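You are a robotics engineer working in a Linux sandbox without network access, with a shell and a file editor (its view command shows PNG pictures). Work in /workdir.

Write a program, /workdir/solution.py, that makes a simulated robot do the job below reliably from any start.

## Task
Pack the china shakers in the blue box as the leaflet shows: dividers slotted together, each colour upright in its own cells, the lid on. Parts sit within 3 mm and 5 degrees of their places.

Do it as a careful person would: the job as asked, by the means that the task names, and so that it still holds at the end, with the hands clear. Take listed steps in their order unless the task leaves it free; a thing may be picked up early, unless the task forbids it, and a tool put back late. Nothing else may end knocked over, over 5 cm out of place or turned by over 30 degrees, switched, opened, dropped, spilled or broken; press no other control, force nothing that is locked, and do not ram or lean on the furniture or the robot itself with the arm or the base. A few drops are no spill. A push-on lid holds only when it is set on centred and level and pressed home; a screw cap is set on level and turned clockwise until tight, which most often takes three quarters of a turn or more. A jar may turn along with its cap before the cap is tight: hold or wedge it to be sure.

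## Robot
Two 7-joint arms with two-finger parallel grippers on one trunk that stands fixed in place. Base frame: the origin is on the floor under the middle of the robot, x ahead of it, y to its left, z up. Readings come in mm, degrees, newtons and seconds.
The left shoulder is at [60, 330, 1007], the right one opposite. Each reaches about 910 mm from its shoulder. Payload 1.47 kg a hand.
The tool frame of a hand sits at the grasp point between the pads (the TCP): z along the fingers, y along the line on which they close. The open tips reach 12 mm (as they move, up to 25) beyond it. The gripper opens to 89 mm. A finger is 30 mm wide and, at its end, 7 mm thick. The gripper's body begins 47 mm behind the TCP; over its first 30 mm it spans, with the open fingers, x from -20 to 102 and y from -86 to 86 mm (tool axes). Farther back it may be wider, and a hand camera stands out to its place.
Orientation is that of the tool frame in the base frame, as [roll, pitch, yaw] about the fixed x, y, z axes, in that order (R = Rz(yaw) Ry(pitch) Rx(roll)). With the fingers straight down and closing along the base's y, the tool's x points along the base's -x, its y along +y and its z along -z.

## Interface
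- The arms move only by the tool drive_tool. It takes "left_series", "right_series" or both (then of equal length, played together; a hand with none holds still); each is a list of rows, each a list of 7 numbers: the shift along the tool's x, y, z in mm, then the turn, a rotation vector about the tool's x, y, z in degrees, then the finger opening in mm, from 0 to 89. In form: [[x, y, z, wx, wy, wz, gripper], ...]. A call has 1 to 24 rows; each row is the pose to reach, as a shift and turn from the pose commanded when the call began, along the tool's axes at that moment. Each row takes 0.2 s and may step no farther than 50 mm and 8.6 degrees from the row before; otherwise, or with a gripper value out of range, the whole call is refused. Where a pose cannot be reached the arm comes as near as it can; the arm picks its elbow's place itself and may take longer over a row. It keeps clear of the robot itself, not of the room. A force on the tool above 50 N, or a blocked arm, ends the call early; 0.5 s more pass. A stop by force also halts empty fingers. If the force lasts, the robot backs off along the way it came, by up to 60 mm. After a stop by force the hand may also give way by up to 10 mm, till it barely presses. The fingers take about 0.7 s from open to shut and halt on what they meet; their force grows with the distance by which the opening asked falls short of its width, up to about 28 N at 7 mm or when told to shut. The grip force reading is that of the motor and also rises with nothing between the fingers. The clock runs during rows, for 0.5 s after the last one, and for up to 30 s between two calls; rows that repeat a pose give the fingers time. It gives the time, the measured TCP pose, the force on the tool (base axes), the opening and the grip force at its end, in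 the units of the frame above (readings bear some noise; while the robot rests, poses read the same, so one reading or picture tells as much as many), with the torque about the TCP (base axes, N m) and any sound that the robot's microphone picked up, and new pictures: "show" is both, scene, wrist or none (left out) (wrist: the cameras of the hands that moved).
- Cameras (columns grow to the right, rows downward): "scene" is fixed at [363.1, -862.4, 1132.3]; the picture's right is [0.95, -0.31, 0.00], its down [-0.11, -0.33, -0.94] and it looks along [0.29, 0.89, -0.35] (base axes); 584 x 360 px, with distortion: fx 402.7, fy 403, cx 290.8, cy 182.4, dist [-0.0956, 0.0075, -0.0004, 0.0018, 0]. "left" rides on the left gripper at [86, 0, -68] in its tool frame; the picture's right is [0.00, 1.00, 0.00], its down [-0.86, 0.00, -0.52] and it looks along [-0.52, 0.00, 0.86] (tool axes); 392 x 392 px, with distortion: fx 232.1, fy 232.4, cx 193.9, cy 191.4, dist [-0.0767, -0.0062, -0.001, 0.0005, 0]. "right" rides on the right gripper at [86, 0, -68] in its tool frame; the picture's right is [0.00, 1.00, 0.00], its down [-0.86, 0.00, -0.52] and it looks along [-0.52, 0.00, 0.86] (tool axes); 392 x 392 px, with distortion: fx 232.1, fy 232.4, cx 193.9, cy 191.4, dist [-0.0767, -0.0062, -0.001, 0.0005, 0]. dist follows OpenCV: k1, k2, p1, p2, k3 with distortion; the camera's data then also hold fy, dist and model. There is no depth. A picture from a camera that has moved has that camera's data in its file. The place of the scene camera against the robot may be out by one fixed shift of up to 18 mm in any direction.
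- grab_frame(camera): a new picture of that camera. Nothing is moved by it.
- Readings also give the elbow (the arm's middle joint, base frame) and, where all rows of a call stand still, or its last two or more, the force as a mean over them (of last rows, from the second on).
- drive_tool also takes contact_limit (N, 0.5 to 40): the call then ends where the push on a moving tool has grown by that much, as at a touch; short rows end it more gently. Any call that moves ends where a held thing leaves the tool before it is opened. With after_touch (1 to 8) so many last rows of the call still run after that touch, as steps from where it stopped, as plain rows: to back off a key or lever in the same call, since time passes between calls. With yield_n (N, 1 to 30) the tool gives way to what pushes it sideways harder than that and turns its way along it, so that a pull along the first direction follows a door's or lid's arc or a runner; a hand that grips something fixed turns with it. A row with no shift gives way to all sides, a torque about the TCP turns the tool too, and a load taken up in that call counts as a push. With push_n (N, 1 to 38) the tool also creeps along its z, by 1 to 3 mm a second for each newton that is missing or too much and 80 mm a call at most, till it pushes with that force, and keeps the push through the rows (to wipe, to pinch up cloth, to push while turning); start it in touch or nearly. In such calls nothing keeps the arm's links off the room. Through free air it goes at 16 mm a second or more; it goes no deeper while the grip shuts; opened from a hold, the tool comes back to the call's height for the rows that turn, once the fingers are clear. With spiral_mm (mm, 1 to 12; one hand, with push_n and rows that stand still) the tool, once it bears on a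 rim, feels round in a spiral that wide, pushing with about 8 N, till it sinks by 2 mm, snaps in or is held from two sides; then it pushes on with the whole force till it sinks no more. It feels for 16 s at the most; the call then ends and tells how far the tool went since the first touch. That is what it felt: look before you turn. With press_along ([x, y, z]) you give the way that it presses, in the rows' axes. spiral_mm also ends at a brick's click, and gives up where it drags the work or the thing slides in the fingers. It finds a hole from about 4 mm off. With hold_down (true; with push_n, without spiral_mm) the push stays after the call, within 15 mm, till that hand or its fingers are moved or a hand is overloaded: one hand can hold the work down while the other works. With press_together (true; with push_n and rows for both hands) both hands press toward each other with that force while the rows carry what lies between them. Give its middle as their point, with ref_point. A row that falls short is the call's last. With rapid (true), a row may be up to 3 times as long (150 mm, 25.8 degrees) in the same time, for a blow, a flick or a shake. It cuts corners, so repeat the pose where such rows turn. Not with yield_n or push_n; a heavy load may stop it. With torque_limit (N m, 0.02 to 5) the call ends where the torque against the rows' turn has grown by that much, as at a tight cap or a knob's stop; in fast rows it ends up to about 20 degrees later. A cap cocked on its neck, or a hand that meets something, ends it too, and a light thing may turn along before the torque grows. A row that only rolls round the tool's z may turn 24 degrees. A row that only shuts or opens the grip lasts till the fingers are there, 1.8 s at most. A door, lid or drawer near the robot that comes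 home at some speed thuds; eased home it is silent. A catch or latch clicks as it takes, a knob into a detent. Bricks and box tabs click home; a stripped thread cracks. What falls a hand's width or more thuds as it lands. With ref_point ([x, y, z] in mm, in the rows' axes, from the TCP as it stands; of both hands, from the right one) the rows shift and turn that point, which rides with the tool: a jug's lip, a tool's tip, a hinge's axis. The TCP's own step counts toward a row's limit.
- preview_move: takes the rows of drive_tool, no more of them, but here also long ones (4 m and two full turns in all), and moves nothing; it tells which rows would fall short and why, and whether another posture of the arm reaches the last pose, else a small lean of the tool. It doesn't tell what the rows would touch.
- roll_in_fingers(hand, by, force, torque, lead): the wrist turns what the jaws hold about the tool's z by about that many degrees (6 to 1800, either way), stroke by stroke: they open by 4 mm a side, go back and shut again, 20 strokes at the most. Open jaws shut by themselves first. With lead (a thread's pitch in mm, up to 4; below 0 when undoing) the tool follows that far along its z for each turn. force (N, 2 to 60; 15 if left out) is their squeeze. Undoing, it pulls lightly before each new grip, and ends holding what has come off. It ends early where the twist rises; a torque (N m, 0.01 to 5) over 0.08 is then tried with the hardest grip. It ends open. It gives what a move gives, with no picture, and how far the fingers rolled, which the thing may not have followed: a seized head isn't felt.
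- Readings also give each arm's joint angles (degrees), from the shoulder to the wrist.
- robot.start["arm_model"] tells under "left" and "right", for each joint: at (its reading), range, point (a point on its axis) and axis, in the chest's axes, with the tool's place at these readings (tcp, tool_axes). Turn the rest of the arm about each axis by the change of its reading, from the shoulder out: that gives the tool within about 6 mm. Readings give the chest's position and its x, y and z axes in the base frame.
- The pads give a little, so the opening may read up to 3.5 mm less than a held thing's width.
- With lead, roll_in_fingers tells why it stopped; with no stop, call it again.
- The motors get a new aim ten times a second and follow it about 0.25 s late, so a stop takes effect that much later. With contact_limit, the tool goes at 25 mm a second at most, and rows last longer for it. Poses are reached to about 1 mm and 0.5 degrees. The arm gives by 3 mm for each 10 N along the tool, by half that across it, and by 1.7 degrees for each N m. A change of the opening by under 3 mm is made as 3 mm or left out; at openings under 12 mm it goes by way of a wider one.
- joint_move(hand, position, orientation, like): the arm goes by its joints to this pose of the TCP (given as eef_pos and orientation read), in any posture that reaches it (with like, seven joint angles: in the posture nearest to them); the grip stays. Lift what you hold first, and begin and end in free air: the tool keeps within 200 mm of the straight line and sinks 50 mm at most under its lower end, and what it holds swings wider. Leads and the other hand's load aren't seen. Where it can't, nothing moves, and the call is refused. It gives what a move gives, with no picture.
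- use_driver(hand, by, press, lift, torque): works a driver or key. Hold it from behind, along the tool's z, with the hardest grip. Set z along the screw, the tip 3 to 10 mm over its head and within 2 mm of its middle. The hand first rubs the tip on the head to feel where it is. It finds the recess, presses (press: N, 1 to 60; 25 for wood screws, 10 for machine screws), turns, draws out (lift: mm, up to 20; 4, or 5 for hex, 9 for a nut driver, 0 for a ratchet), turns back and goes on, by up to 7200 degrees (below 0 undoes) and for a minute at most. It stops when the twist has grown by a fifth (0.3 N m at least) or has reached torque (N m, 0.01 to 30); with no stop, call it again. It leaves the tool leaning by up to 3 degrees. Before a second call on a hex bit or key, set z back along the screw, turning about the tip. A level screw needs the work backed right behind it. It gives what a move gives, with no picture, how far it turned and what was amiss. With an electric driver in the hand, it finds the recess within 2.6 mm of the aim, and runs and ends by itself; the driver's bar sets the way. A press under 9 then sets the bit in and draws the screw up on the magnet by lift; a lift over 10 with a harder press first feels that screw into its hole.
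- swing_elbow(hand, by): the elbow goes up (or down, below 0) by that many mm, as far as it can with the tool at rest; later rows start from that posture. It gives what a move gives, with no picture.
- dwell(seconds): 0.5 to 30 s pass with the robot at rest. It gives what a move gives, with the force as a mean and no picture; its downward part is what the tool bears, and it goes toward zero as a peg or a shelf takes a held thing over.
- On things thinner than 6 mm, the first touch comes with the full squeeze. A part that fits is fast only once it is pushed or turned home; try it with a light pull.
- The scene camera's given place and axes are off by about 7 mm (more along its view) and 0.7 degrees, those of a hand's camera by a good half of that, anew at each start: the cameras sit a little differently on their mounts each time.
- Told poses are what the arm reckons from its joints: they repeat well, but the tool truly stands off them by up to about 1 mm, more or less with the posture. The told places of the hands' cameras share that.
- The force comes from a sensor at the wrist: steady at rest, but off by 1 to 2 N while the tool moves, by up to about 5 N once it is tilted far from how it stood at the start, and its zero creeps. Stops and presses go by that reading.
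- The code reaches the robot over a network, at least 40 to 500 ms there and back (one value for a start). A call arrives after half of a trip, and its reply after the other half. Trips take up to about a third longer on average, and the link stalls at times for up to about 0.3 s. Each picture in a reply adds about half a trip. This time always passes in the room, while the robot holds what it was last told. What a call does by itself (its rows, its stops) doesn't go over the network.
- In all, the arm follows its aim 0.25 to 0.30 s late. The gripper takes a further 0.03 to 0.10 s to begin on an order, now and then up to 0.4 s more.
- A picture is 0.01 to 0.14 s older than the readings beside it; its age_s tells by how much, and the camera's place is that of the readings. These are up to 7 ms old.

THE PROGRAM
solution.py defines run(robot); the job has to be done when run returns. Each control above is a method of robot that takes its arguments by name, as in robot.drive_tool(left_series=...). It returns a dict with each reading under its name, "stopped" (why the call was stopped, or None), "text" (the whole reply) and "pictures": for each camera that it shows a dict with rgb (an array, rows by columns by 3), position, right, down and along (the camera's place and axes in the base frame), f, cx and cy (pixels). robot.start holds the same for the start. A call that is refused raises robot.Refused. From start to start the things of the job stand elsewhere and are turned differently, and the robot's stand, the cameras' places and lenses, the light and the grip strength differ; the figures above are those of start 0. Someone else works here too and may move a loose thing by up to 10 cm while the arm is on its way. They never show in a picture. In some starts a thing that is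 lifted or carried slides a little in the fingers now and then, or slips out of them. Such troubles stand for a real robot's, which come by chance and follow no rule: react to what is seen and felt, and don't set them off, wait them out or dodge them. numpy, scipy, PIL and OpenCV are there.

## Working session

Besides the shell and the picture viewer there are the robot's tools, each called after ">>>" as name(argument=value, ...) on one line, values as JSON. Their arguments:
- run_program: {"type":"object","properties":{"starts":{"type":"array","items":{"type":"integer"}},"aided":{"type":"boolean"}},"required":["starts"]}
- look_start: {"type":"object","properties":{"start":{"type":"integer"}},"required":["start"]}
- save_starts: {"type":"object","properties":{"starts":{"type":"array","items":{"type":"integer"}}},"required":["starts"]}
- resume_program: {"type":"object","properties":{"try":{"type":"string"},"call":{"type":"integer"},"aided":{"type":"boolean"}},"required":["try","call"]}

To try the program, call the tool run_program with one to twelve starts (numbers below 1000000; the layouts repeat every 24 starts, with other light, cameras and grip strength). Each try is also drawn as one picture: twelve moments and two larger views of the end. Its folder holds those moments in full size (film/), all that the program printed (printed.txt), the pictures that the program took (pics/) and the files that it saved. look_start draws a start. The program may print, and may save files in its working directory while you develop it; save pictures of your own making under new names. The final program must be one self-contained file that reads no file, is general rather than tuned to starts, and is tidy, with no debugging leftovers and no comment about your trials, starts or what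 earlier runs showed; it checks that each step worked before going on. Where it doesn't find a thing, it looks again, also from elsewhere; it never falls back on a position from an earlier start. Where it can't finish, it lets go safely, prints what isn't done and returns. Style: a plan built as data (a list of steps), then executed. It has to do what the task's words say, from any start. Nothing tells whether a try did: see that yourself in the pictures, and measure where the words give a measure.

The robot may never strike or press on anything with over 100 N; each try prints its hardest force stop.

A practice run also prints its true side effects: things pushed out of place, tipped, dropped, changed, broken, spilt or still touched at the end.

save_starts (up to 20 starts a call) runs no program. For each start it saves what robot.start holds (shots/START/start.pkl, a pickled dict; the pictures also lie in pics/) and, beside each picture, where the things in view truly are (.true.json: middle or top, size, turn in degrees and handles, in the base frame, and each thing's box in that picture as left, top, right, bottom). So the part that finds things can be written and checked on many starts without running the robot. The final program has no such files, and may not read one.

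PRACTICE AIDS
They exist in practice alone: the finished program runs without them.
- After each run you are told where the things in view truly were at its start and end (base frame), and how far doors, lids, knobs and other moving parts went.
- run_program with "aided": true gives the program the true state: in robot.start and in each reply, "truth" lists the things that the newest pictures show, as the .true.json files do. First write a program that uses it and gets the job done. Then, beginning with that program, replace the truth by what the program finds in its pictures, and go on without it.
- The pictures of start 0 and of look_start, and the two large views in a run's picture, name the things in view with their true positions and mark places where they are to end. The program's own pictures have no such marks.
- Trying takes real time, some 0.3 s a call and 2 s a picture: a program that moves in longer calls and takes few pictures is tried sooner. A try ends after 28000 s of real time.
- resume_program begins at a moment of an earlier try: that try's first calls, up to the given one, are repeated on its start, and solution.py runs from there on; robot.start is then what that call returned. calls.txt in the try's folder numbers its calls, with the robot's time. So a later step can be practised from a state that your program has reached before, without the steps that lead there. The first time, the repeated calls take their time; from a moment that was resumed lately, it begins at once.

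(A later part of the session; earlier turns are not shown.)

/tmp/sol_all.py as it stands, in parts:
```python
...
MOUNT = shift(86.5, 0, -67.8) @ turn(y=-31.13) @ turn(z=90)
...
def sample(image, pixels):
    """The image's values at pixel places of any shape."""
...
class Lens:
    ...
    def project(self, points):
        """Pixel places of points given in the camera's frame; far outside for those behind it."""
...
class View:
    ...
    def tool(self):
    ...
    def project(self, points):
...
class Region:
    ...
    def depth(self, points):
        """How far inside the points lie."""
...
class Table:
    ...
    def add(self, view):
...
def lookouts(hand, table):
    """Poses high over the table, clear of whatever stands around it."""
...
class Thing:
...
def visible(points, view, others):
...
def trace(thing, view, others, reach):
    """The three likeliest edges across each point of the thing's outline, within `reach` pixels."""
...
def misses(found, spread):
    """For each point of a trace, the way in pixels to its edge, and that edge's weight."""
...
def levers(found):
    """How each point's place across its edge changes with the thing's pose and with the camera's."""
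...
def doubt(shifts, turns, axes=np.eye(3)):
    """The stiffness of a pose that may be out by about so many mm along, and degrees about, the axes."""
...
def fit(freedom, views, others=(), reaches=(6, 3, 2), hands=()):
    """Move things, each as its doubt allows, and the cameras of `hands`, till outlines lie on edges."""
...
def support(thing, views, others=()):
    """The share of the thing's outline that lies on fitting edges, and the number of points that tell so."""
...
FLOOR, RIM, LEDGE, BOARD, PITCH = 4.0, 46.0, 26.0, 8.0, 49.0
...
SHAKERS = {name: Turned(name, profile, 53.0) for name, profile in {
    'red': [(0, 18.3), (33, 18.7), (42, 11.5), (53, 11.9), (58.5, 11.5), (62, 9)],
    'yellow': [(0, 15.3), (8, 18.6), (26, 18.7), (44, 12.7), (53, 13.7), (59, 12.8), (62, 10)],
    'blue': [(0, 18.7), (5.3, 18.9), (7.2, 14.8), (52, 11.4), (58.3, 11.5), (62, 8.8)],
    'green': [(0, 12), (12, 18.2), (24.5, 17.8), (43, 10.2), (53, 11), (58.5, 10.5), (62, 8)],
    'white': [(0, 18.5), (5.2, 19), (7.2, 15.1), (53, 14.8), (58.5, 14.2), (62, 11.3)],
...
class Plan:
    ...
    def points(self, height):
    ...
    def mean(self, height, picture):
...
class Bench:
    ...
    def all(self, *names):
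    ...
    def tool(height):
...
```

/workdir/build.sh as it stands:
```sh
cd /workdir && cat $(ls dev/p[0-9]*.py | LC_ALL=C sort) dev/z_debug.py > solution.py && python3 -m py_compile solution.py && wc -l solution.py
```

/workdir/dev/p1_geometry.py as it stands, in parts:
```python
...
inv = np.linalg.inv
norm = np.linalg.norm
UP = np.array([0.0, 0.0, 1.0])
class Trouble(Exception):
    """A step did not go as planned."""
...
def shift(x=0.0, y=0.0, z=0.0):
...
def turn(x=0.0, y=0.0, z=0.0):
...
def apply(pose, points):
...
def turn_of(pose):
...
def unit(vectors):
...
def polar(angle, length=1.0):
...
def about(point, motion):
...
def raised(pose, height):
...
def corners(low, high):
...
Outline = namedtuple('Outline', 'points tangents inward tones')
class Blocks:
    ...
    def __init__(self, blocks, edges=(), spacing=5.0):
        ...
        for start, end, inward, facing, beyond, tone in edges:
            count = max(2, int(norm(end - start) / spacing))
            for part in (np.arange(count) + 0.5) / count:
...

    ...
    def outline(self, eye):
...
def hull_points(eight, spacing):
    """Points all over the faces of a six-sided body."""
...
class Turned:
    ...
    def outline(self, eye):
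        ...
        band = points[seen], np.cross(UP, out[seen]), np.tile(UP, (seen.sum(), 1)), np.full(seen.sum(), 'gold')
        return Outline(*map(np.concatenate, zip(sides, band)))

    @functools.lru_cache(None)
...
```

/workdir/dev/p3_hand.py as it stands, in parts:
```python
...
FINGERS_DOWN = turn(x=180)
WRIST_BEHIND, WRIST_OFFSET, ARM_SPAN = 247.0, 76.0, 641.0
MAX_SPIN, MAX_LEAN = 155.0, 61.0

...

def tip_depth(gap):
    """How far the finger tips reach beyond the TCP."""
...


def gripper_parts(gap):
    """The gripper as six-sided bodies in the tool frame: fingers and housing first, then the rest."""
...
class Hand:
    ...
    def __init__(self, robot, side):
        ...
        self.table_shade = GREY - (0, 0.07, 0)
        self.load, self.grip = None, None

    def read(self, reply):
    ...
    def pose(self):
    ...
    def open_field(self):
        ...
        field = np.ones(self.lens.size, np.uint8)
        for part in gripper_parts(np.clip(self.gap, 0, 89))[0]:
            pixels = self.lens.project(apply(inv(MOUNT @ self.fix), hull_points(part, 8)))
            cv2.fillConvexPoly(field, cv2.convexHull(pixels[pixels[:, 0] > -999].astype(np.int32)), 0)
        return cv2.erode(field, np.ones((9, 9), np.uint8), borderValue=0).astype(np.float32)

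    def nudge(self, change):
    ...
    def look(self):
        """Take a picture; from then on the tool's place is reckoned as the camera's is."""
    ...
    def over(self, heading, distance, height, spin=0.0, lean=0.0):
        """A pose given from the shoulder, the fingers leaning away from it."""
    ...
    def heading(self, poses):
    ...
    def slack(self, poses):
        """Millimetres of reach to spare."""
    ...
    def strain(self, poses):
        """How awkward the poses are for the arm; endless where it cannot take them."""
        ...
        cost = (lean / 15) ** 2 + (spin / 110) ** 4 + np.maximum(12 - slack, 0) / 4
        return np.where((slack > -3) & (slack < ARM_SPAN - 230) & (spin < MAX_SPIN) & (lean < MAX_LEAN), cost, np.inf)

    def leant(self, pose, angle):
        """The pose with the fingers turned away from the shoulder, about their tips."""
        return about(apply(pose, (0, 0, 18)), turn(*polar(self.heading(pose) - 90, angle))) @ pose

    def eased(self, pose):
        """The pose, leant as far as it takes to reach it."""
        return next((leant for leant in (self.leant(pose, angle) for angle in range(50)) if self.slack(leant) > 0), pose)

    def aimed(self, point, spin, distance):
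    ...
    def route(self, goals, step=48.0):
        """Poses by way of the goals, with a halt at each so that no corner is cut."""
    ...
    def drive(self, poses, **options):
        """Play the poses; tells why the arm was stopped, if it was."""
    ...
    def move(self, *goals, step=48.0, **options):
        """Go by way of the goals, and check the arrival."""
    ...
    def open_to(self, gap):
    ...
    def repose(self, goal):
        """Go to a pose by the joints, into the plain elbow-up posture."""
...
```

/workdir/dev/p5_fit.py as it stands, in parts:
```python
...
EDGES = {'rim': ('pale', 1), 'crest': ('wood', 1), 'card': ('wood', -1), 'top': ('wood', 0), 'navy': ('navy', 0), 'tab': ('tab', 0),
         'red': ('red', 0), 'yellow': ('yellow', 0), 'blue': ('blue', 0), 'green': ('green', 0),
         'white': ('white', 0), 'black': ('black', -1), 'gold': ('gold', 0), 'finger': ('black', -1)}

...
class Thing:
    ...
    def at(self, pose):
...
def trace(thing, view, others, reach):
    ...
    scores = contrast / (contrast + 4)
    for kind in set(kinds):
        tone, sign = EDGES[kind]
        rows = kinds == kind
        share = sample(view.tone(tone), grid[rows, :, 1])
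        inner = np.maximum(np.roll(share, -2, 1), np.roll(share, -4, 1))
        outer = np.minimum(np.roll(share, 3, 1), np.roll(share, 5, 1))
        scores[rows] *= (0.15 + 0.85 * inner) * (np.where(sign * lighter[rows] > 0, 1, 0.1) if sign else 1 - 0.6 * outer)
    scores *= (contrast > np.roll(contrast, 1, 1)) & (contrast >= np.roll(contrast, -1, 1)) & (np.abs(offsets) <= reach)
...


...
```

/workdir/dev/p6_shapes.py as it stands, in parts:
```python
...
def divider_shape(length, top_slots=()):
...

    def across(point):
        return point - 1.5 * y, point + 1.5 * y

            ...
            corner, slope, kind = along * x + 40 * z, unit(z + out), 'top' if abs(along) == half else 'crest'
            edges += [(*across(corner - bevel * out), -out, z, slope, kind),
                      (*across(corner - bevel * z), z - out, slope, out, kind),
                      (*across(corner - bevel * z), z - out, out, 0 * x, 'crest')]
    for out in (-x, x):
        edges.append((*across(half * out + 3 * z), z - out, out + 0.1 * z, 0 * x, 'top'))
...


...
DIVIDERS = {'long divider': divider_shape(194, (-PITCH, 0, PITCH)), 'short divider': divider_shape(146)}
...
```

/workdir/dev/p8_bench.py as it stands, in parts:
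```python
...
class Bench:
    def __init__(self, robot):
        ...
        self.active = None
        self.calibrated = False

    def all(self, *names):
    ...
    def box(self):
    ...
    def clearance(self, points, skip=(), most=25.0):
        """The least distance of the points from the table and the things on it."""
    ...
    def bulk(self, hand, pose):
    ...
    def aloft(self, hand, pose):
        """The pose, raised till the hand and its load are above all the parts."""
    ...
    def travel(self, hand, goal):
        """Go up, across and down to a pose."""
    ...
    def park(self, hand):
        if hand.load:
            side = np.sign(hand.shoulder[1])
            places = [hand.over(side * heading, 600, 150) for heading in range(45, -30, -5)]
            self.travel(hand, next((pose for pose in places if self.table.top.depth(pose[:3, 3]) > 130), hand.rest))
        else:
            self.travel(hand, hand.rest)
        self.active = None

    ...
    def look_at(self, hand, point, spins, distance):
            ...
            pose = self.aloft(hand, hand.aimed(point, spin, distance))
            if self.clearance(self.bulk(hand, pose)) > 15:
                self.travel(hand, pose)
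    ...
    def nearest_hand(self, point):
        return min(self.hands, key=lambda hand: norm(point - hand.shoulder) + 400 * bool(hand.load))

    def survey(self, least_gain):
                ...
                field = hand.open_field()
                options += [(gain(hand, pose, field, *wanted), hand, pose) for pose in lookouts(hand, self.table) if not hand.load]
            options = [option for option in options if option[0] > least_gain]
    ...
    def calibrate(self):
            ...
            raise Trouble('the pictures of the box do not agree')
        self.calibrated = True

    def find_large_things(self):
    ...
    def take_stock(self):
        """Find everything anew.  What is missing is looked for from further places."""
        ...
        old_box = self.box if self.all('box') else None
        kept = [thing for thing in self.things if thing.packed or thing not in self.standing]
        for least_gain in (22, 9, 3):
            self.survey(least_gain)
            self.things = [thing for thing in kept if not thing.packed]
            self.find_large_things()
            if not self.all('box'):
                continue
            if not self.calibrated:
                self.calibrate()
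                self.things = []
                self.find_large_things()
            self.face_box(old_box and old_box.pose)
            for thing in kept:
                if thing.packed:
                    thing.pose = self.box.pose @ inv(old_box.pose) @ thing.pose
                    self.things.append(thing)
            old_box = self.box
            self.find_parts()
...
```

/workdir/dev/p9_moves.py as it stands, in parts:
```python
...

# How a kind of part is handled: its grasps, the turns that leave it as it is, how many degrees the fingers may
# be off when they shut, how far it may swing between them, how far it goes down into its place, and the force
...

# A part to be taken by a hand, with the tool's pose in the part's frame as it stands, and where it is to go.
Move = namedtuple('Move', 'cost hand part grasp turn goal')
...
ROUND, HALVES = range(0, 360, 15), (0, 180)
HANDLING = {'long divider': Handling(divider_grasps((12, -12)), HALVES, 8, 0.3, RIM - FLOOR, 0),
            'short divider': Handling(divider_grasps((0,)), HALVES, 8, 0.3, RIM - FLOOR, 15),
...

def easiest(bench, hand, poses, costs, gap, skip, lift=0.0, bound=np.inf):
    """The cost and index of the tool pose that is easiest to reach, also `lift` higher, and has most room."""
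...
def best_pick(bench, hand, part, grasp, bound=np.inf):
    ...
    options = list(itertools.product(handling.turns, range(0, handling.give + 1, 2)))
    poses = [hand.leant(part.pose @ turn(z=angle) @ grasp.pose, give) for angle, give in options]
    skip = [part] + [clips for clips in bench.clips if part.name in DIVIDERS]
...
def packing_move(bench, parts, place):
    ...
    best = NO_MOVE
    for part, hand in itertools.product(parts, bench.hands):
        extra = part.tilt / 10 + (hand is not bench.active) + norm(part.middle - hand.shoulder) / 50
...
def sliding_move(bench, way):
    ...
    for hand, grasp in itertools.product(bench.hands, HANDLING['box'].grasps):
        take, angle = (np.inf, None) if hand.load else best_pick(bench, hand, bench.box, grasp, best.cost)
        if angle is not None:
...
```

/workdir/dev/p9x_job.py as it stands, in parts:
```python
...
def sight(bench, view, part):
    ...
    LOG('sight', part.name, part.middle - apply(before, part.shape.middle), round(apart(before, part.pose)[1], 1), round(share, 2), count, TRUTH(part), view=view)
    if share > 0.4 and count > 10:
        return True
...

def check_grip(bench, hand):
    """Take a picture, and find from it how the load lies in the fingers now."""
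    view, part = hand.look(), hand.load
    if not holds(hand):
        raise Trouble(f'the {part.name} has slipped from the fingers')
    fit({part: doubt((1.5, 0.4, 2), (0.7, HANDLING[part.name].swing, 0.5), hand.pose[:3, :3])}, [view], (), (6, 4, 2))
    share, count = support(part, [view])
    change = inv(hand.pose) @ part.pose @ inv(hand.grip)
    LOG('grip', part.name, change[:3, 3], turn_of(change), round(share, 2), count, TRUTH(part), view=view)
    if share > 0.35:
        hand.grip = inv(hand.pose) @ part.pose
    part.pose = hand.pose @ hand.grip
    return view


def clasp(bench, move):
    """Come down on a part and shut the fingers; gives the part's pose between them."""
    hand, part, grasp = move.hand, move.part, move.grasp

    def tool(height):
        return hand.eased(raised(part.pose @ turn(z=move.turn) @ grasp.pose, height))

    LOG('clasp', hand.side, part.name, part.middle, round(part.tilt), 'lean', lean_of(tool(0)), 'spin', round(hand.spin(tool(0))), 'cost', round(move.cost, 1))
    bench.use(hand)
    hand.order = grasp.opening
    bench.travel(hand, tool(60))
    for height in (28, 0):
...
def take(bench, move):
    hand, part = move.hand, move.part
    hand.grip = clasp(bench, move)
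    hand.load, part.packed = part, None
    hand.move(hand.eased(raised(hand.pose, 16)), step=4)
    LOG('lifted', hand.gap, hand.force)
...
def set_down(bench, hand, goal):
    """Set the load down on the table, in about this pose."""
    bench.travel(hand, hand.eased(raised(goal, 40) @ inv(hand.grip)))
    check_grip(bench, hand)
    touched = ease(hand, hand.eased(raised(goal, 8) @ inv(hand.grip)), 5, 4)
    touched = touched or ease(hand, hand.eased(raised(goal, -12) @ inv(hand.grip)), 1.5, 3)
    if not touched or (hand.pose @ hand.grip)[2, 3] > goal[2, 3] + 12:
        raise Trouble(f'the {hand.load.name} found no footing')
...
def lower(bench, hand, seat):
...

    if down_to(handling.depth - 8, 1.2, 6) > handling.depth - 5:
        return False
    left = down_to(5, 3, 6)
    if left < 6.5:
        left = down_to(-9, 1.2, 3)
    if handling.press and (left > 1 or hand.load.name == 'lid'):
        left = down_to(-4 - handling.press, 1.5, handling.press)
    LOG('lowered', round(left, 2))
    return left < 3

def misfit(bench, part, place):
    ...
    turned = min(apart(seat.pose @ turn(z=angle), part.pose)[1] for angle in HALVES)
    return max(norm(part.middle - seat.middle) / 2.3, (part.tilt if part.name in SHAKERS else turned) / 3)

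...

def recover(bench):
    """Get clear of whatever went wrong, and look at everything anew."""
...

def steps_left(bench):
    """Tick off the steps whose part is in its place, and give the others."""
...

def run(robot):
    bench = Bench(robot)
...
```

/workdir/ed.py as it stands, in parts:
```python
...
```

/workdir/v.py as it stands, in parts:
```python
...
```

View /workdir/v/b.png

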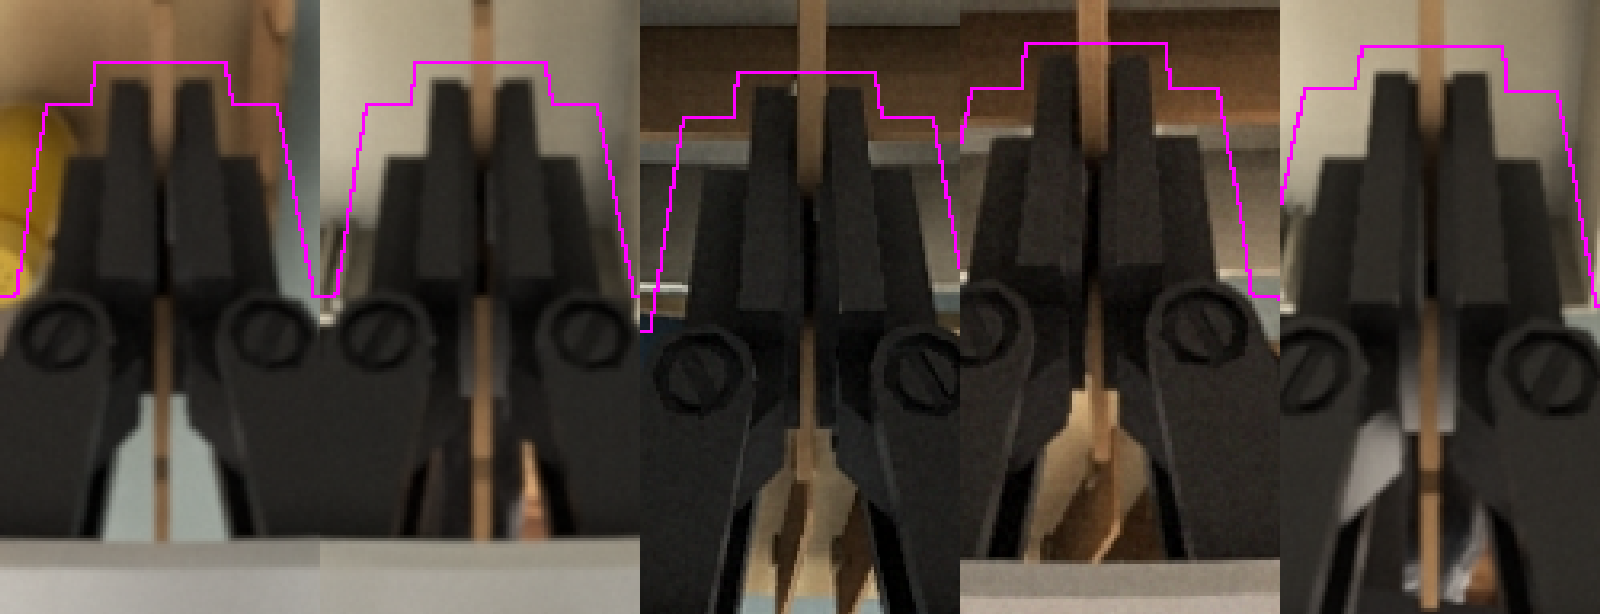

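```bash
cd /workdir && export OMP_NUM_THREADS=1 OPENBLAS_NUM_THREADS=1; ls runs/013_start53/pics | grep -c true; cat > t2.py <<'EOF'
from ed import *
sub('p1_geometry.py',("count = max(2, int(norm(end - start) / spacing))","count = max(5, int(norm(end - start) / spacing))"))
sub('p6_shapes.py',("return point - 1.5 * y, point + 1.5 * y","return point - y, point + y"))
sub('p3_hand.py',('''        for part in gripper_parts(np.clip(self.gap, 0, 89))[0]:
            pixels = self.lens.project(apply(inv(MOUNT @ self.fix), hull_points(part, 8)))
            cv2.fillConvexPoly(field, cv2.convexHull(pixels[pixels[:, 0] > -999].astype(np.int32)), 0)
        return cv2.erode(field, np.ones((9, 9), np.uint8), borderValue=0).astype(np.float32)
''','''
        def paint(body, value):
            pixels = self.lens.project(apply(inv(MOUNT @ self.fix), hull_points(body, 8)))
            cv2.fillConvexPoly(field, cv2.convexHull(pixels[pixels[:, 0] > -999].round().astype(np.int32)), value)

        for part in gripper_parts(np.clip(self.gap, 0, 89))[0]:
            paint(part, 0)
        field = cv2.erode(field, np.ones((9, 9), np.uint8), borderValue=0)
        if self.gap > 2:
            paint(corners((-88, -3.2, 12), (-28, 3.2, 12.1)), 1)
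        return field.astype(np.float32)
'''))
EOF
python3 t2.py
cat > t.py <<'EOF'
from lib import *
def refit(v,name,first,swingdoubt=2):
    T=v.tool; out=[]
    for sag,swing in ((0,0),(4,0),(2,-5),(2,5),(2,-11),(2,11)):
        g=Thing(name,T@shift(z=sag)@about(UP*18,turn(y=swing))@first)
        fit({g:doubt((1.5,.4,2),(.7,swingdoubt,.5),T[:3,:3])},[v],(),(6,4,2))
        ch=inv(T)@g.pose@inv(first); s=support(g,[v]); d=apply(ch,UP*18)-UP*18
        out.append((s[0]-.01*norm(d)-.01*norm(turn_of(ch)),s,d,turn_of(ch),g))
    return out
def truth(v,name,g):
    c=[t for t in v.truth or [] if t['name'].startswith(name)]; t=min(c,key=lambda t:norm(t['centre']-g.middle)); return (t['centre']-g.middle)@v.tool[:3,:3],t.get('tilt')
ims=[]
for run in ('012_start49','012_start52','012_start48'):
    S=pickle.load(open(f'runs/{run}/snaps.pkl','rb')); first=None
    for k,s in enumerate(S):
        if s['label'].startswith('sight'):
            v,th=snap(run,k); t=min([t for t in th if t.name in DIVIDERS],key=lambda t:norm(t.middle-v.tool[:3,3])); first=inv(v.tool)@t.pose; first[1,3]=0
            first=shift(first[0,3],0,first[2,3])@turn(y=turn_of(first@turn(z=180*(first[0,0]<0))@FINGERS_DOWN)[1])@FINGERS_DOWN; new=True
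        if s['label'].startswith('grip') and 'divider' in s['label']:
            v,th=snap(run,k); name=s['label'][5:]; o=refit(v,name,first); b=max(o,key=lambda x:x[0])
            print(run[-2:],k,name[:5],'%.2f'%b[1][0],b[1][1],b[2],b[3],'true',*truth(v,name,b[4]),np.array([x[0] for x in o]))
            if new or k%5==0: ims.append(draw(v,[b[4]],2.5)[:,490-60:490+60])
            new=False
sheet(ims[:14],'v/b.png',14,1)
EOF
python3 t.py | cut -c1-170 | awk 'NR<9 || NR%3==0'
```

```text
0
49 3 long  0.72 79 [-0.7   0.13  0.22] [ 0.1  -1.24  0.04] true [-0.16  1.33  2.14] 1 [0.7  0.64 0.69 0.6  0.48 0.55]
49 4 long  0.96 79 [-0.33  0.07 -0.35] [ 0.05 -0.96  0.04] true [1.17 0.62 2.28] 1 [0.95 0.86 0.81 0.86 0.77 0.74]
49 6 long  0.96 81 [-1.26  0.11  3.03] [0.1  2.05 0.  ] true [ 1.46 -0.48 -1.56] 1 [0.9  0.9  0.75 0.85 0.75 0.71]
49 13 long  0.82 74 [ 0.85  0.13 -1.6 ] [0.07 1.26 0.11] true [-0.18  0.66 -0.47] 8 [0.79 0.52 0.55 0.71 0.47 0.62]
49 14 long  0.93 74 [ 0.79  0.07 -1.91] [0.02 0.56 0.1 ] true [ 1.58  0.46 -0.09] 0 [0.9  0.86 0.83 0.85 0.74 0.67]
49 16 long  0.91 77 [0.77 0.09 0.56] [0.05 2.92 0.09] true [ 0.72 -0.09 -2.89] 0 [0.87 0.86 0.79 0.85 0.72 0.67]
49 18 long  0.91 74 [ 0.86  0.08 -1.32] [0.02 0.82 0.11] true [ 1.76  0.12 -0.23] 0 [0.89 0.82 0.78 0.85 0.73 0.65]
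49 25 short 0.89 84 [-0.37  0.17 -0.17] [ 0.3  -0.48  0.03] true [ 0.98 -1.36  1.92] 0 [0.88 0.84 0.82 0.75 0.72 0.75]
49 26 short 0.93 84 [-0.24  0.23 -0.55] [ 0.31 -0.42 -0.06] true [ 0.76 -1.45  2.54] 0 [0.92 0.86 0.83 0.83 0.73 0.7 ]
49 35 short 0.82 84 [-0.56  0.17  0.77] [ 0.39 -0.32  0.02] true [ 0.6  -1.5   2.06] 0 [0.81 0.78 0.72 0.68 0.59 0.56]
49 40 short 0.87 84 [-0.39  0.15  0.49] [ 0.22 -0.38 -0.01] true [ 1.15 -1.67  1.95] 0 [0.86 0.8  0.81 0.76 0.73 0.53]
49 46 short 0.91 84 [-0.47  0.22  0.62] [ 0.4  -0.33 -0.07] true [ 0.9  -1.21  2.5 ] 1 [0.9  0.84 0.72 0.74 0.73 0.64]
49 52 short 0.89 84 [-0.11  0.19 -0.14] [ 0.39  0.28 -0.09] true [ 0.6  -1.65  2.97] 1 [0.89 0.82 0.81 0.76 0.77 0.67]
49 58 short 0.91 84 [-0.44  0.17  0.55] [ 0.32 -0.32  0.  ] true [ 0.43 -1.79  2.32] 1 [0.9  0.83 0.85 0.72 0.74 0.6 ]
49 64 short 0.85 84 [-0.42  0.21  0.58] [ 0.22 -0.33 -0.03] true [ 0.57 -1.33  2.01] 1 [0.84 0.77 0.82 0.7  0.75 0.62]
49 70 short 0.93 84 [-0.43  0.13  0.49] [ 0.19 -0.37 -0.01] true [ 0.34 -1.73  2.3 ] 0 [0.91 0.85 0.82 0.73 0.68 0.69]
49 76 short 0.88 70 [0.49 0.26 1.75] [ 0.23 -4.05  0.03] true [ 0.26 -1.81  0.57] 0 [0.81 0.77 0.82 0.71 0.76 0.64]
49 82 short 0.91 84 [-0.46  0.15  0.49] [ 0.2  -0.29  0.  ] true [ 0.73 -1.44  2.2 ] 1 [0.9  0.83 0.84 0.79 0.71 0.66]
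49 88 short 0.92 84 [-0.49  0.18  0.49] [ 0.26 -0.24 -0.03] true [ 0.71 -1.18  2.16] 1 [0.91 0.87 0.81 0.76 0.72 0.68]
49 94 short 0.86 84 [-0.5   0.22  0.63] [ 0.24 -0.32 -0.04] true [ 0.98 -1.93  2.66] 1 [0.85 0.78 0.83 0.67 0.75 0.6 ]
52 6 long  0.96 74 [-0.07 -0.08  0.33] [-0.08 -1.69  0.02] true [-1.5  -0.2  -1.64] 0 [0.94 0.82 0.92 0.82 0.74 0.75]
52 16 long  0.95 79 [-0.7  -0.06  2.31] [-0.09 -0.88  0.07] true [-1.09 -0.56  0.02] 2 [0.91 0.9  0.89 0.89 0.84 0.75]
52 24 long  0.78 81 [-0.86 -0.1   0.47] [-0.08 -0.93 -0.07] true [-0.71  0.88 -1.98] 0 [0.76 0.72 0.66 0.72 0.62 0.44]
52 34 short 0.86 86 [ 2.47 -0.24 -0.61] [ 0.05 -0.58  0.2 ] true [ 0.22  1.33 -1.68] 0 [0.82 0.75 0.66 0.71 0.52 0.69]
48 6 long  0.75 79 [-0.93 -0.15  0.01] [-0.13 -1.17 -0.04] true [ 0.2  -1.44  0.88] 3 [0.73 0.59 0.57 0.62 0.5  0.54]
48 16 long  0.80 74 [ 0.16 -0.14  0.02] [-0.14 -0.3   0.02] true [ 0.29 -1.36 -0.77] 9 [0.8  0.7  0.79 0.7  0.62 0.67]
48 26 short 0.80 97 [ 0.07 -0.13 -2.03] [-0.18  0.07  0.08] true [2.59 1.01 0.2 ] 0 [0.78 0.77 0.72 0.78 0.57 0.71]
```

```bash
cd /workdir && export OMP_NUM_THREADS=1 OPENBLAS_NUM_THREADS=1; cat > t3.py <<'EOF'
from lib import *
ims=[]
for run,k in (('012_start49',4),('012_start49',14),('012_start52',6),('012_start52',24),('012_start48',6),('012_start48',16)):
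    v,th=snap(run,k); t=[t for t in th if t.held][0]; e=apply(inv(t.pose),v.eye); sx=np.sign(e[0])
    for c in (49*sx,-49*sx):
        a=rv(v,t.pose,(c,0,40),(0,1,0),(sx,0,0),(-6,6),(-14,14),11,100,.8)
        for x,z,col in ((3.9,40,(0,255,0)),(-3.9,40,(0,255,0)),(1.9,38,(255,0,255)),(-1.9,38,(255,0,255))):
            p=np.array([c+x*sx,0,z]); q=e+(p-e)*(40-e[2])/(z-e[2]); r=int((14-(q[0]-c)*sx)*11); cv2.line(a,(0,r),(25,r),col,1)
        ims.append(a)
sheet(ims,'v/b.png',12,1)
EOF
python3 t3.py
```

```text
(no output)
```

View /workdir/v/b.png

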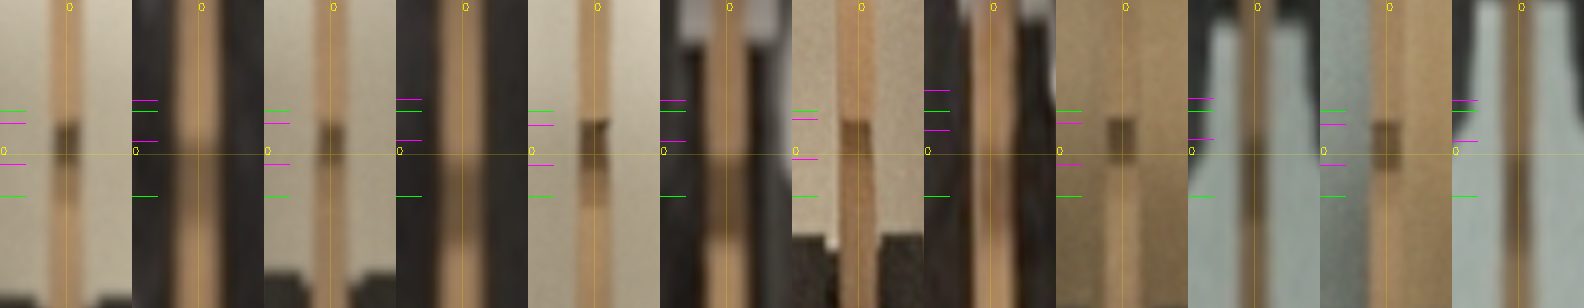

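```bash
cd /workdir && export OMP_NUM_THREADS=1 OPENBLAS_NUM_THREADS=1; cat > t2.py <<'EOF'
from ed import *
sub('p6_shapes.py',('''            edges += [(*across(corner - bevel * out), -out, z, slope, kind),
                      (*across(corner - bevel * z), z - out, slope, out, kind),
                      (*across(corner - bevel * z), z - out, out, 0 * x, 'crest')]
''','''            upper, lower = across(corner - bevel * out), across(corner - bevel * z)
            edges += [(*upper, -out, z, slope, kind), (*upper, -out, out - z, 0 * x, 'crest'),
                      (*lower, z - out, slope, out, kind), (*lower, z - out, out, out - z, 'crest')]
'''))
EOF
python3 t2.py; python3 t.py | cut -c1-170 | grep long
```

```text
49 3 long  0.76 74 [-0.71  0.13  0.22] [ 0.1  -1.25  0.04] true [-0.16  1.33  2.14] 1 [0.74 0.62 0.74 0.61 0.48 0.48]
49 4 long  1.00 74 [-0.33  0.07 -0.33] [ 0.05 -0.93  0.04] true [1.17 0.62 2.25] 1 [0.99 0.89 0.83 0.84 0.77 0.57]
49 6 long  0.99 74 [-1.08  0.08  0.3 ] [ 0.04 -1.24  0.06] true [ 1.79 -0.44  1.98] 1 [0.96 0.86 0.8  0.84 0.75 0.66]
49 13 long  0.82 74 [ 0.85  0.13 -1.59] [0.07 1.26 0.11] true [-0.18  0.66 -0.47] 8 [0.79 0.52 0.55 0.72 0.47 0.6 ]
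49 14 long  0.93 74 [ 0.79  0.07 -1.91] [0.02 0.56 0.1 ] true [ 1.58  0.46 -0.09] 0 [0.9  0.84 0.83 0.82 0.74 0.67]
49 16 long  0.89 74 [ 0.74  0.08 -0.57] [0.04 1.5  0.1 ] true [ 0.94 -0.08 -1.41] 0 [0.87 0.83 0.79 0.83 0.72 0.72]
49 18 long  0.91 74 [ 0.86  0.08 -1.32] [0.02 0.82 0.11] true [ 1.76  0.12 -0.23] 0 [0.89 0.84 0.78 0.86 0.73 0.72]
52 3 long  0.80 74 [-0.2  -0.06 -0.18] [-0.07 -0.94  0.03] true [ 0.67 -1.18 -0.58] 0 [0.79 0.67 0.78 0.65 0.5  0.57]
52 4 long  0.99 74 [-0.1  -0.1   0.28] [-0.11 -1.62  0.03] true [-0.78 -0.39 -1.5 ] 0 [0.97 0.8  0.94 0.81 0.75 0.74]
52 6 long  0.96 74 [-0.07 -0.08  0.33] [-0.08 -1.69  0.02] true [-1.5  -0.2  -1.64] 0 [0.94 0.8  0.92 0.8  0.74 0.77]
52 13 long  0.87 74 [ 0.   -0.01 -1.16] [-0.04 -1.22  0.07] true [ 0.19 -1.34 -1.46] 6 [0.85 0.74 0.71 0.72 0.55 0.66]
52 14 long  1.00 81 [-0.94 -0.04  4.02] [-0.06  0.53  0.06] true [-0.8   0.07 -1.42] 1 [0.91 0.95 0.89 0.95 0.85 0.74]
52 16 long  1.00 81 [-0.89 -0.06  3.93] [-0.09  0.56  0.07] true [-1.11 -0.56 -1.94] 2 [0.91 0.95 0.89 0.95 0.84 0.74]
52 21 long  0.86 81 [-0.91 -0.09  0.51] [-0.06 -0.94 -0.09] true [-0.78  0.88 -1.22] 0 [0.84 0.63 0.7  0.68 0.6  0.47]
52 22 long  0.85 81 [-0.64 -0.08  0.28] [-0.06 -0.83 -0.07] true [-1.29  0.08 -1.15] 0 [0.83 0.71 0.65 0.7  0.55 0.48]
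52 24 long  0.84 81 [-0.86 -0.1   0.46] [-0.08 -0.94 -0.07] true [-0.7   0.88 -1.96] 0 [0.82 0.73 0.73 0.73 0.62 0.48]
52 26 long  0.81 81 [-0.17 -0.04 -0.22] [-0.03 -0.57 -0.05] true [-1.73 -0.06 -1.4 ] 0 [0.8  0.67 0.67 0.7  0.62 0.44]
48 6 long  0.77 74 [-0.93 -0.15  0.03] [-0.13 -1.12 -0.04] true [ 0.2  -1.44  0.86] 3 [0.75 0.63 0.58 0.61 0.5  0.56]
48 7 long  0.99 74 [-0.94 -0.15  0.07] [-0.12 -1.19 -0.02] true [ 0.31 -2.15  1.17] 0 [0.97 0.81 0.85 0.79 0.81 0.67]
48 9 long  0.97 74 [-1.19 -0.16  0.31] [-0.14 -1.32 -0.01] true [-0.03 -2.12  0.41] 0 [0.95 0.85 0.61 0.78 0.75 0.62]
48 16 long  0.80 74 [ 0.16 -0.14  0.02] [-0.14 -0.3   0.02] true [ 0.29 -1.36 -0.77] 9 [0.8  0.74 0.79 0.69 0.62 0.68]
48 17 long  0.95 69 [ 0.32 -0.15 -1.35] [-0.12 -2.13 -0.04] true [ 0.41 -1.38  1.07] 1 [0.91 0.8  0.92 0.82 0.51 0.71]
48 19 long  0.95 69 [ 0.33 -0.15 -1.26] [-0.12 -2.24 -0.04] true [ 0.   -1.71  0.98] 0 [0.9  0.81 0.92 0.82 0.72 0.71]
```

```bash
cd /workdir && export OMP_NUM_THREADS=1 OPENBLAS_NUM_THREADS=1; cat > t3.py <<'EOF'
from lib import *
for run,k in (('012_start49',4),('012_start49',14),('012_start52',4),('012_start52',22),('012_start48',7),('012_start48',17),('012_start49',26),('012_start52',34),('012_start48',27)):
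    v,th=snap(run,k); t=[t for t in th if t.held][0]; T=v.tool
    fit({t:doubt((1.5,.4,2),(.7,.01,.5),T[:3,:3])},[v],(),(6,4,2))
    f=trace(t,v,(),4); w,wt=misses(f,3); lv=levers(f)[0]; e=apply(inv(t.pose),v.eye); sx=np.sign(e[0]); o={}
    for p,a,b,l in zip(f.points,w,wt,lv):
        if abs(p[1])<1.2: o.setdefault((round(p[0]*sx,1),round(p[2])),[]).append((a/(l[:3]@t.pose[:3,0]*sx),b))
    print(run[-2:],k,'eye',np.round(e*(sx,1,1)),*[f'{k[0]}/{k[1]}:{np.mean(x,0)[0]:+.1f}({np.mean(x,0)[1]:.1f})' for k,x in sorted(o.items())[::-1]])
EOF
python3 t3.py
```

```text
49 4 eye [ 90.   1. 131.] 97.0/37:-0.0(0.5) 50.9/38:+0.1(0.8) 47.1/38:-0.0(0.7) -45.1/40:-2.3(0.3)
49 14 eye [ 89.   1. 127.] 97.0/37:+0.0(0.7) 50.9/38:+0.1(0.7) 47.1/38:-0.0(0.6)
52 4 eye [ 82.  -1. 124.] 97.0/37:+0.0(0.8) 50.9/38:+0.7(0.5) 47.1/38:-0.1(0.7) -45.1/40:-3.3(0.1)
52 22 eye [ 98.  -2. 111.] 97.0/3:-0.0(0.9) 50.9/38:+0.8(0.4) 47.1/38:+1.0(0.2) -45.1/40:-0.4(0.7) -52.9/40:-0.5(0.7)
48 7 eye [ 90.  -1. 126.] 97.0/37:-0.0(0.6) 50.9/38:+0.5(0.7) 47.1/38:-0.2(0.7) -45.1/40:-3.1(0.1)
48 17 eye [ 87.  -1. 128.] 97.0/37:-0.0(0.8) 50.9/38:+0.3(0.7) 47.1/38:-0.3(0.7) -45.1/40:-2.6(0.1)
49 26 eye [ 87.   2. 108.] 73.0/37:+0.1(0.7) 73.0/3:-0.2(0.7) -70.0/40:-1.5(0.3)
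52 34 eye [ 85.  -2. 109.] 73.0/37:-0.0(0.7) 73.0/3:-0.0(0.7) -70.0/40:-0.2(0.3)
48 27 eye [ 82.  -1. 110.] 73.0/37:-0.0(0.6) 73.0/3:+0.0(0.8) -70.0/40:-4.0(0.1)
```

```bash
cd /workdir && export OMP_NUM_THREADS=1 OPENBLAS_NUM_THREADS=1; cat > t3.py <<'EOF'
from lib import *
c=[]
for run in ('012_start49','012_start52','012_start48'):
    S=pickle.load(open(f'runs/{run}/snaps.pkl','rb')); seen=set()
    for k in range(len(S)):
        if S[k]['pic'] in seen: continue
        seen.add(S[k]['pic']); v,th=snap(run,k)
        for t in th:
            if t.name=='long divider' and not t.held:
                e=apply(inv(t.pose),v.eye)
                for x in (-49,0,49):
                    P=apply(t.pose,corners((x-6,0,32),(x+6,0,42))); d=norm(e-(x,0,38))
                    if visible(P,v,[o for o in th if o is not t and o.name!='board']).all(): c.append((abs(e[1])/d/d,run,k,t,x,np.sign(e[1]),d))
c.sort(key=lambda x:-x[0]); ims=[]
for q,run,k,t,x,sy,d in c[:40:5]:
    v,_=snap(run,k); ims.append(rv(v,t.pose,(x,1.5*sy,0),(1,0,0),(0,0,1),(-8,8),(28,46),12,2,.7))
sheet(ims,'v/b.png',8,1)
EOF
python3 t3.py
```

```text
(no output)
```

View /workdir/v/b.png

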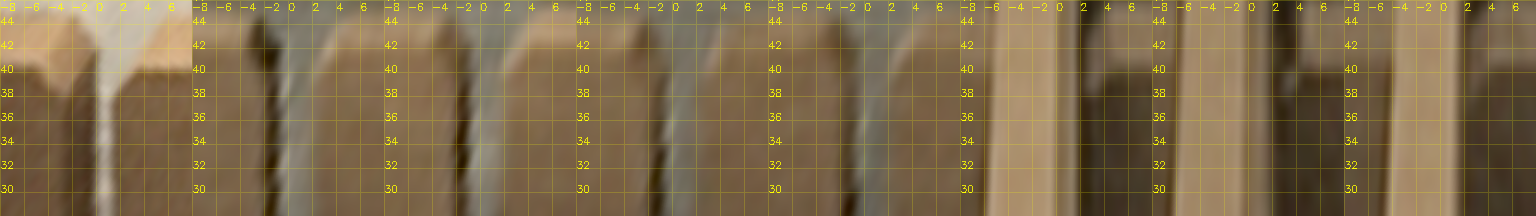

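```bash
cd /workdir && export OMP_NUM_THREADS=1 OPENBLAS_NUM_THREADS=1; cat > t2.py <<'EOF'
from ed import *
# --- shaker outline: the flat top
sub('p1_geometry.py',('''        return Outline(*map(np.concatenate, zip(sides, band)))
''','''        points = self.r[-1] * out + self.height * UP
        seen = (unit(eye - points)[:, 2] > 0.3) & (((eye - points) * (out * self.normals[-2, 0] + UP * self.normals[-2, 1])).sum(1) > 0)
        top = points[seen], np.cross(UP, out[seen]), -out[seen], np.full(seen.sum(), 'crease')
        return Outline(*map(np.concatenate, zip(sides, band, top)))
'''))
sub('p5_fit.py',("'finger': ('black', -1)}","'finger': ('black', -1), 'crease': (None, 0)}"),
('''    for kind in set(kinds):
        tone, sign = EDGES[kind]
        rows = kinds == kind
        share = sample(view.tone(tone), grid[rows, :, 1])
        inner = np.maximum(np.roll(share, -2, 1), np.roll(share, -4, 1))
        outer = np.minimum(np.roll(share, 3, 1), np.roll(share, 5, 1))
''','''    for kind in set(kinds) - {'crease'}:
        tone, sign = EDGES[kind]
        rows = kinds == kind
        glaze = GLAZE * view.hand.lens.focal[0] / norm(thing.middle - view.eye) * (kind in SHAKERS)
        shares = [sample(view.tone(tone), grid[rows, :, 1] + depth * normals[rows, None]) for depth in (-2.5, -1.5, 1, 2, max(glaze, 2))]
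        inner, outer = np.max(shares[2:], 0), np.min(shares[:2], 0)
'''),(", 'crease': (None, 0)}","}\n\n# A shaker's glaze mirrors its surroundings for about so many mm inside its outline.\nGLAZE = 4.0"))
# --- hand
sub('p3_hand.py',("MAX_SPIN, MAX_LEAN = 155.0, 61.0","MAX_SPIN, MAX_LEAN, MAX_INWARD = 155.0, 61.0, 48.0"),
("        self.load, self.grip = None, None\n","        self.load = self.grip = self.first_grip = self.origin = None\n"),
('''        return np.where((slack > -3) & (slack < ARM_SPAN - 230) & (spin < MAX_SPIN) & (lean < MAX_LEAN), cost, np.inf)

    def leant(self, pose, angle):
        """The pose with the fingers turned away from the shoulder, about their tips."""
        return about(apply(pose, (0, 0, 18)), turn(*polar(self.heading(pose) - 90, angle))) @ pose

    def eased(self, pose):
        """The pose, leant as far as it takes to reach it."""
        return next((leant for leant in (self.leant(pose, angle) for angle in range(50)) if self.slack(leant) > 0), pose)
''','''        own_side = -np.sign(self.shoulder[1]) * self.heading(poses) < MAX_INWARD
        return np.where(own_side & (slack > -5) & (slack < ARM_SPAN - 230) & (spin < MAX_SPIN) & (lean < MAX_LEAN), cost, np.inf)

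    def leant(self, pose, angle, pivot=PINCH):
        """The pose with the fingers turned away from the shoulder, about a point so far along them."""
        return about(apply(pose, pivot * UP), turn(*polar(self.heading(pose) - 90, angle))) @ pose

    def eased(self, pose, pivot=PINCH):
        """The pose, leant as far as it takes to reach it."""
        poses = (self.leant(pose, angle, pivot) for angle in np.arange(0, 50, 0.5))
        return next((leant for leant in poses if self.slack(leant) > -4), pose)
'''),
("WRIST_BEHIND, WRIST_OFFSET, ARM_SPAN = 247.0, 76.0, 641.0","PINCH, WRIST_BEHIND, WRIST_OFFSET, ARM_SPAN = 18.0, 247.0, 76.0, 641.0"),
('''def tip_depth(gap):''','''def drawn_up(pose, distance):
    """The tool's pose farther up, but not moved along the line on which the fingers shut."""
    across = pose[:3, 1]
    return shift(*distance * unit(UP - across * across[2])) @ pose


def tip_depth(gap):'''))
# --- bench
sub('p8_bench.py',('''        if hand.load:
            side = np.sign(hand.shoulder[1])
            places = [hand.over(side * heading, 600, 150) for heading in range(45, -30, -5)]
            self.travel(hand, next((pose for pose in places if self.table.top.depth(pose[:3, 3]) > 130), hand.rest))
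        else:
            self.travel(hand, hand.rest)
        self.active = None''','''        self.travel(hand, hand.rest)
        self.active = None'''),
("            if self.clearance(self.bulk(hand, pose)) > 15:","            if hand.strain(pose) < np.inf and self.clearance(self.bulk(hand, pose)) > 15:"),
("return min(self.hands, key=lambda hand: norm(point - hand.shoulder) + 400 * bool(hand.load))","return min(self.workers, key=lambda hand: norm(point - hand.shoulder))"),
(" for pose in lookouts(hand, self.table) if not hand.load]"," for pose in lookouts(hand, self.table)]"),
("        self.calibrated = False\n","        self.workers = []\n"),
("        self.calibrated = True\n","        self.workers = [hand for hand in self.hands if sum(view.hand is hand for view in close) > 1]\n"),
("            if not self.calibrated:","            if not self.workers:"),
("        kept = [thing for thing in self.things if thing.packed or thing not in self.standing]\n","        kept = [thing for thing in self.things if thing.packed]\n"),
("            self.things = [thing for thing in kept if not thing.packed]\n","            self.things = []\n"),
('''                if thing.packed:
                    thing.pose = self.box.pose @ inv(old_box.pose) @ thing.pose
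                    self.things.append(thing)
''','''                thing.pose = self.box.pose @ inv(old_box.pose) @ thing.pose
            self.things += kept
'''))
# --- moves
f='p9_moves.py'
s=open('dev/'+f).read().replace('bench.hands','bench.workers'); open('dev/'+f,'w').write(s)
cut(f,'# How a kind of part is handled','# A part to be taken','''# How a kind of part is handled: its grasps; the turns that leave it as it is; by how many degrees the fingers may
# be off when they shut, and the point along them about which it then tips; the least swing between them that a
# picture tells; how far it goes down into its place; the force that presses it home; and how near it has to come.
Handling = namedtuple('Handling', 'grasps turns give pivot swing depth press tolerance')

''')
cut(f,"HANDLING = {","def easiest",'''HANDLING = {'long divider': Handling(divider_grasps((12, -12)), HALVES, 8, 44, 3, RIM - FLOOR, 12, 3),
            'short divider': Handling(divider_grasps((0,)), HALVES, 8, 44, 3, RIM - FLOOR, 15, 3),
            'lid': Handling(tab_grasps(), HALVES, 12, PINCH, 2, RIM - LEDGE, 38, 2),
            'box': Handling(wall_grasps(), HALVES, 0, PINCH, 0, 0, 0, 0),
            **{name: Handling(head_grasps(shape), ROUND, 0, PINCH, 5, RIM - FLOOR, 0, 2.2) for name, shape in SHAKERS.items()}}


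''')
sub(f,("@ grasp.pose, give) for angle, give in options]","@ grasp.pose, give, handling.pivot) for angle, give in options]"),
('''    holders = [(hand, inv(hand.grip), 0.0) for hand in bench.workers if hand.load is part]
    return holders or [(hand, grasp.pose, hand.strain(np.array(
        [hand.leant(part.pose @ turn(z=angle) @ grasp.pose, give) for angle in handling.turns for give in (0, handling.give)])).min())
        for hand in bench.workers for grasp in handling.grasps]''','''    options = list(itertools.product(handling.turns, (0, handling.give)))
    return [(hand, grasp.pose, min(hand.strain(hand.leant(part.pose @ turn(z=angle) @ grasp.pose, give)) for angle, give in options))
            for hand in bench.workers for grasp in handling.grasps]'''),
("take, angle = (np.inf, None) if hand.load else best_pick(bench, hand, bench.box, grasp, best.cost)","take, angle = best_pick(bench, hand, bench.box, grasp, best.cost)"))
# --- job
f='p9x_job.py'
cut(f,'def check_grip','def clasp','''def check_grip(bench, hand):
    """Take a picture, and find from it whether the load has slid or swung between the fingers."""
    view, part = hand.look(), hand.load
    if not holds(hand):
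        raise Trouble(f'the {part.name} has slipped from the fingers')
    options = [(0.3, hand.grip)]
    for slide, swing in itertools.product((0, 4), range(-4, 5)):
        guess = part.at(hand.pose @ shift(z=slide) @ about(PINCH * UP, turn(y=swing * HANDLING[part.name].swing)) @ hand.first_grip)
        fit({guess: doubt((1.2, 0.4, 2), (0.5, 0.05, 0.5), hand.pose[:3, :3])}, [view], (), (5, 3, 2))
        grip = inv(hand.pose) @ guess.pose
        moved = norm(apply(grip @ inv(hand.first_grip), PINCH * UP) - PINCH * UP)
        options.append((support(guess, [view])[0] - 0.01 * moved - 0.08 * np.sqrt(abs(swing)), grip))
    merit, hand.grip = max(options, key=lambda option: option[0])
    part.pose = hand.pose @ hand.grip
    change = hand.grip @ inv(hand.first_grip)
    LOG('grip', part.name, apply(change, PINCH * UP) - PINCH * UP, turn_of(change), round(merit, 2), TRUTH(part), view=view)
    return view


''')
sub(f,("return hand.eased(raised(part.pose @ turn(z=move.turn) @ grasp.pose, height))","return hand.eased(raised(part.pose @ turn(z=move.turn) @ grasp.pose, height), HANDLING[part.name].pivot)"),
("    if share > 0.4 and count > 10:","    if share > 0.33 and count > 10:"),
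('''    hand.grip = clasp(bench, move)
    hand.load, part.packed = part, None
    hand.move(hand.eased(raised(hand.pose, 16)), step=4)''','''    hand.grip = hand.first_grip = clasp(bench, move)
    hand.load, hand.origin, part.packed = part, hand.pose @ hand.grip, None
    hand.move(hand.eased(drawn_up(hand.pose, 16)), step=4)'''),
('''    bench.travel(hand, hand.eased(raised(goal, 40) @ inv(hand.grip)))
    check_grip(bench, hand)
    touched = ease(hand, hand.eased(raised(goal, 8) @ inv(hand.grip)), 5, 4)
    touched = touched or ease(hand, hand.eased(raised(goal, -12) @ inv(hand.grip)), 1.5, 3)
    if not touched or (hand.pose @ hand.grip)[2, 3] > goal[2, 3] + 12:''','''    def tool(height):
        return hand.eased(drawn_up(goal @ inv(hand.grip), height))

    bench.travel(hand, tool(40))
    check_grip(bench, hand)
    touched = ease(hand, tool(18), 5, 4) or ease(hand, tool(-12), 1.5, 3)
    if not touched or (hand.pose @ hand.grip)[2, 3] > goal[2, 3] + 8:'''),
("    if down_to(handling.depth - 8, 1.2, 6) > handling.depth - 5:","    if down_to(handling.depth - 8, 1.2, 4) > handling.depth - 5:"),
('''    left = down_to(5, 3, 6)
    if left < 6.5:
        left = down_to(-9, 1.2, 3)
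    if handling.press and (left > 1 or hand.load.name == 'lid'):
        left = down_to(-4 - handling.press, 1.5, handling.press)
    LOG('lowered', round(left, 2))
    return left < 3''','''    left = down_to(6, 3, 6)
    if left < 8:
        left = down_to(-10, 1.2, 3)
    LOG('touched', round(left, 2))
    if handling.press and left < min(12, handling.depth):
        left = down_to(-4 - handling.press, 1.5, handling.press)
        LOG('pressed', round(left, 2), hand.force, hand.reply[hand.side + '_wrist_torque'])
    return left < 5'''),
("    return max(norm(part.middle - seat.middle) / 2.3,","    return max(norm(part.middle - seat.middle) / HANDLING[part.name].tolerance,"),
)
cut(f,'def recover','def steps_left','''def put_back(bench, hand):
    """Free a hand: a shaker is stood at a free spot, anything else goes back to where it was taken."""
    part, goal = hand.load, hand.origin
    if part.name in SHAKERS:
        poses, costs = spot_poses(bench, part, *free_spots(bench, part, [], 35), (0, -9, 9, 95, -95))
        _, goal = best_set_down(bench, hand, part, Grasp(inv(hand.grip), hand.gap, 0, 0), poses, costs)
    set_down(bench, hand, hand.origin if goal is None else goal)


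def recover(bench):
    """Get clear of whatever went wrong, with empty hands."""
    hand = bench.active
    if hand:
        if hand.load and not holds(hand):
            bench.things.remove(hand.load)
            hand.load = None
        hand.drive(hand.route([bench.aloft(hand, hand.pose)], 12))
        if hand.load:
            put_back(bench, hand)


''')
cut(f,'def run(robot)',None,'''def do_next_step(bench, steps):
    if len(steps) == len(PLAN):
        bring_box_in_reach(bench, steps)
    insert(bench, fetch(bench, steps), steps[0].place)


def run(robot):
    bench = Bench(robot)
    for hand in sorted(bench.hands, key=lambda hand: abs(hand.pose[1, 3])):
        hand.order = 0.0
        hand.repose(hand.rest)
        hand.open_to(0)
    steps, troubles, sure = PLAN, 0, False
    for _ in range(30):
        try:
            if not sure:
                recover(bench)
                bench.take_stock()
                sure = True
            steps = steps_left(bench)
            if not steps:
                break
            do_next_step(bench, steps)
        except Trouble as trouble:
            LOG('TROUBLE', trouble)
            print(trouble)
            troubles, sure = troubles + 1, False
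            if troubles > 3:
                break
    print('left', len(steps))
    bench.park(bench.active)
''')
EOF
python3 t2.py && sh build.sh && (python3 t_find.py 0 > /tmp/a.txt & python3 t_find.py 1 > /tmp/b.txt; wait; cat /tmp/a.txt /tmp/b.txt | grep -v rejects | cut -c1-260)
```

```text
2003 solution.py
010_start24 31 {'black': 1} red 0.61 f0.78 e2 [499. -78. 761.] 91
010_start26 40 {} 
010_start28 30 {} 
010_start30 33 {} bla 0.60 f0.80 e0 [ 564. -435.  753.] 97
   black []
010_start32 28 {} sho 0.72 f1.00 e7 [554. 384. 767.] 0 | bla 0.97 f0.99 e0 [ 856. -387.  760.] 94
   black []
010_start34 32 {} 
010_start25 33 {} blu 0.83 f0.85 e1 [776. -32. 755.] 97
010_start27 32 {} bla 0.87 f0.87 e0 [ 582. -431.  758.] 93
   black []
010_start29 33 {} 
010_start31 30 {} lon 0.68 f1.00 e1 [ 765. -219.  767.] 0 | bla 0.88 f0.74 e0 [ 708. -186.  779.] 0
010_start33 31 {} blu 0.77 f0.78 e1 [733. -52. 755.] 97
010_start35 30 {} whi 0.91 f0.97 e1 [ 795. -352.  757.] 91 | bla 0.89 f0.81 e0 [ 628. -390.  759.] 96 | gre 0.88 f0.89 e1 [656.  21. 757.] 100 | red 0.74 f0.87 e1 [508.   2. 759.] 90
   black []
```

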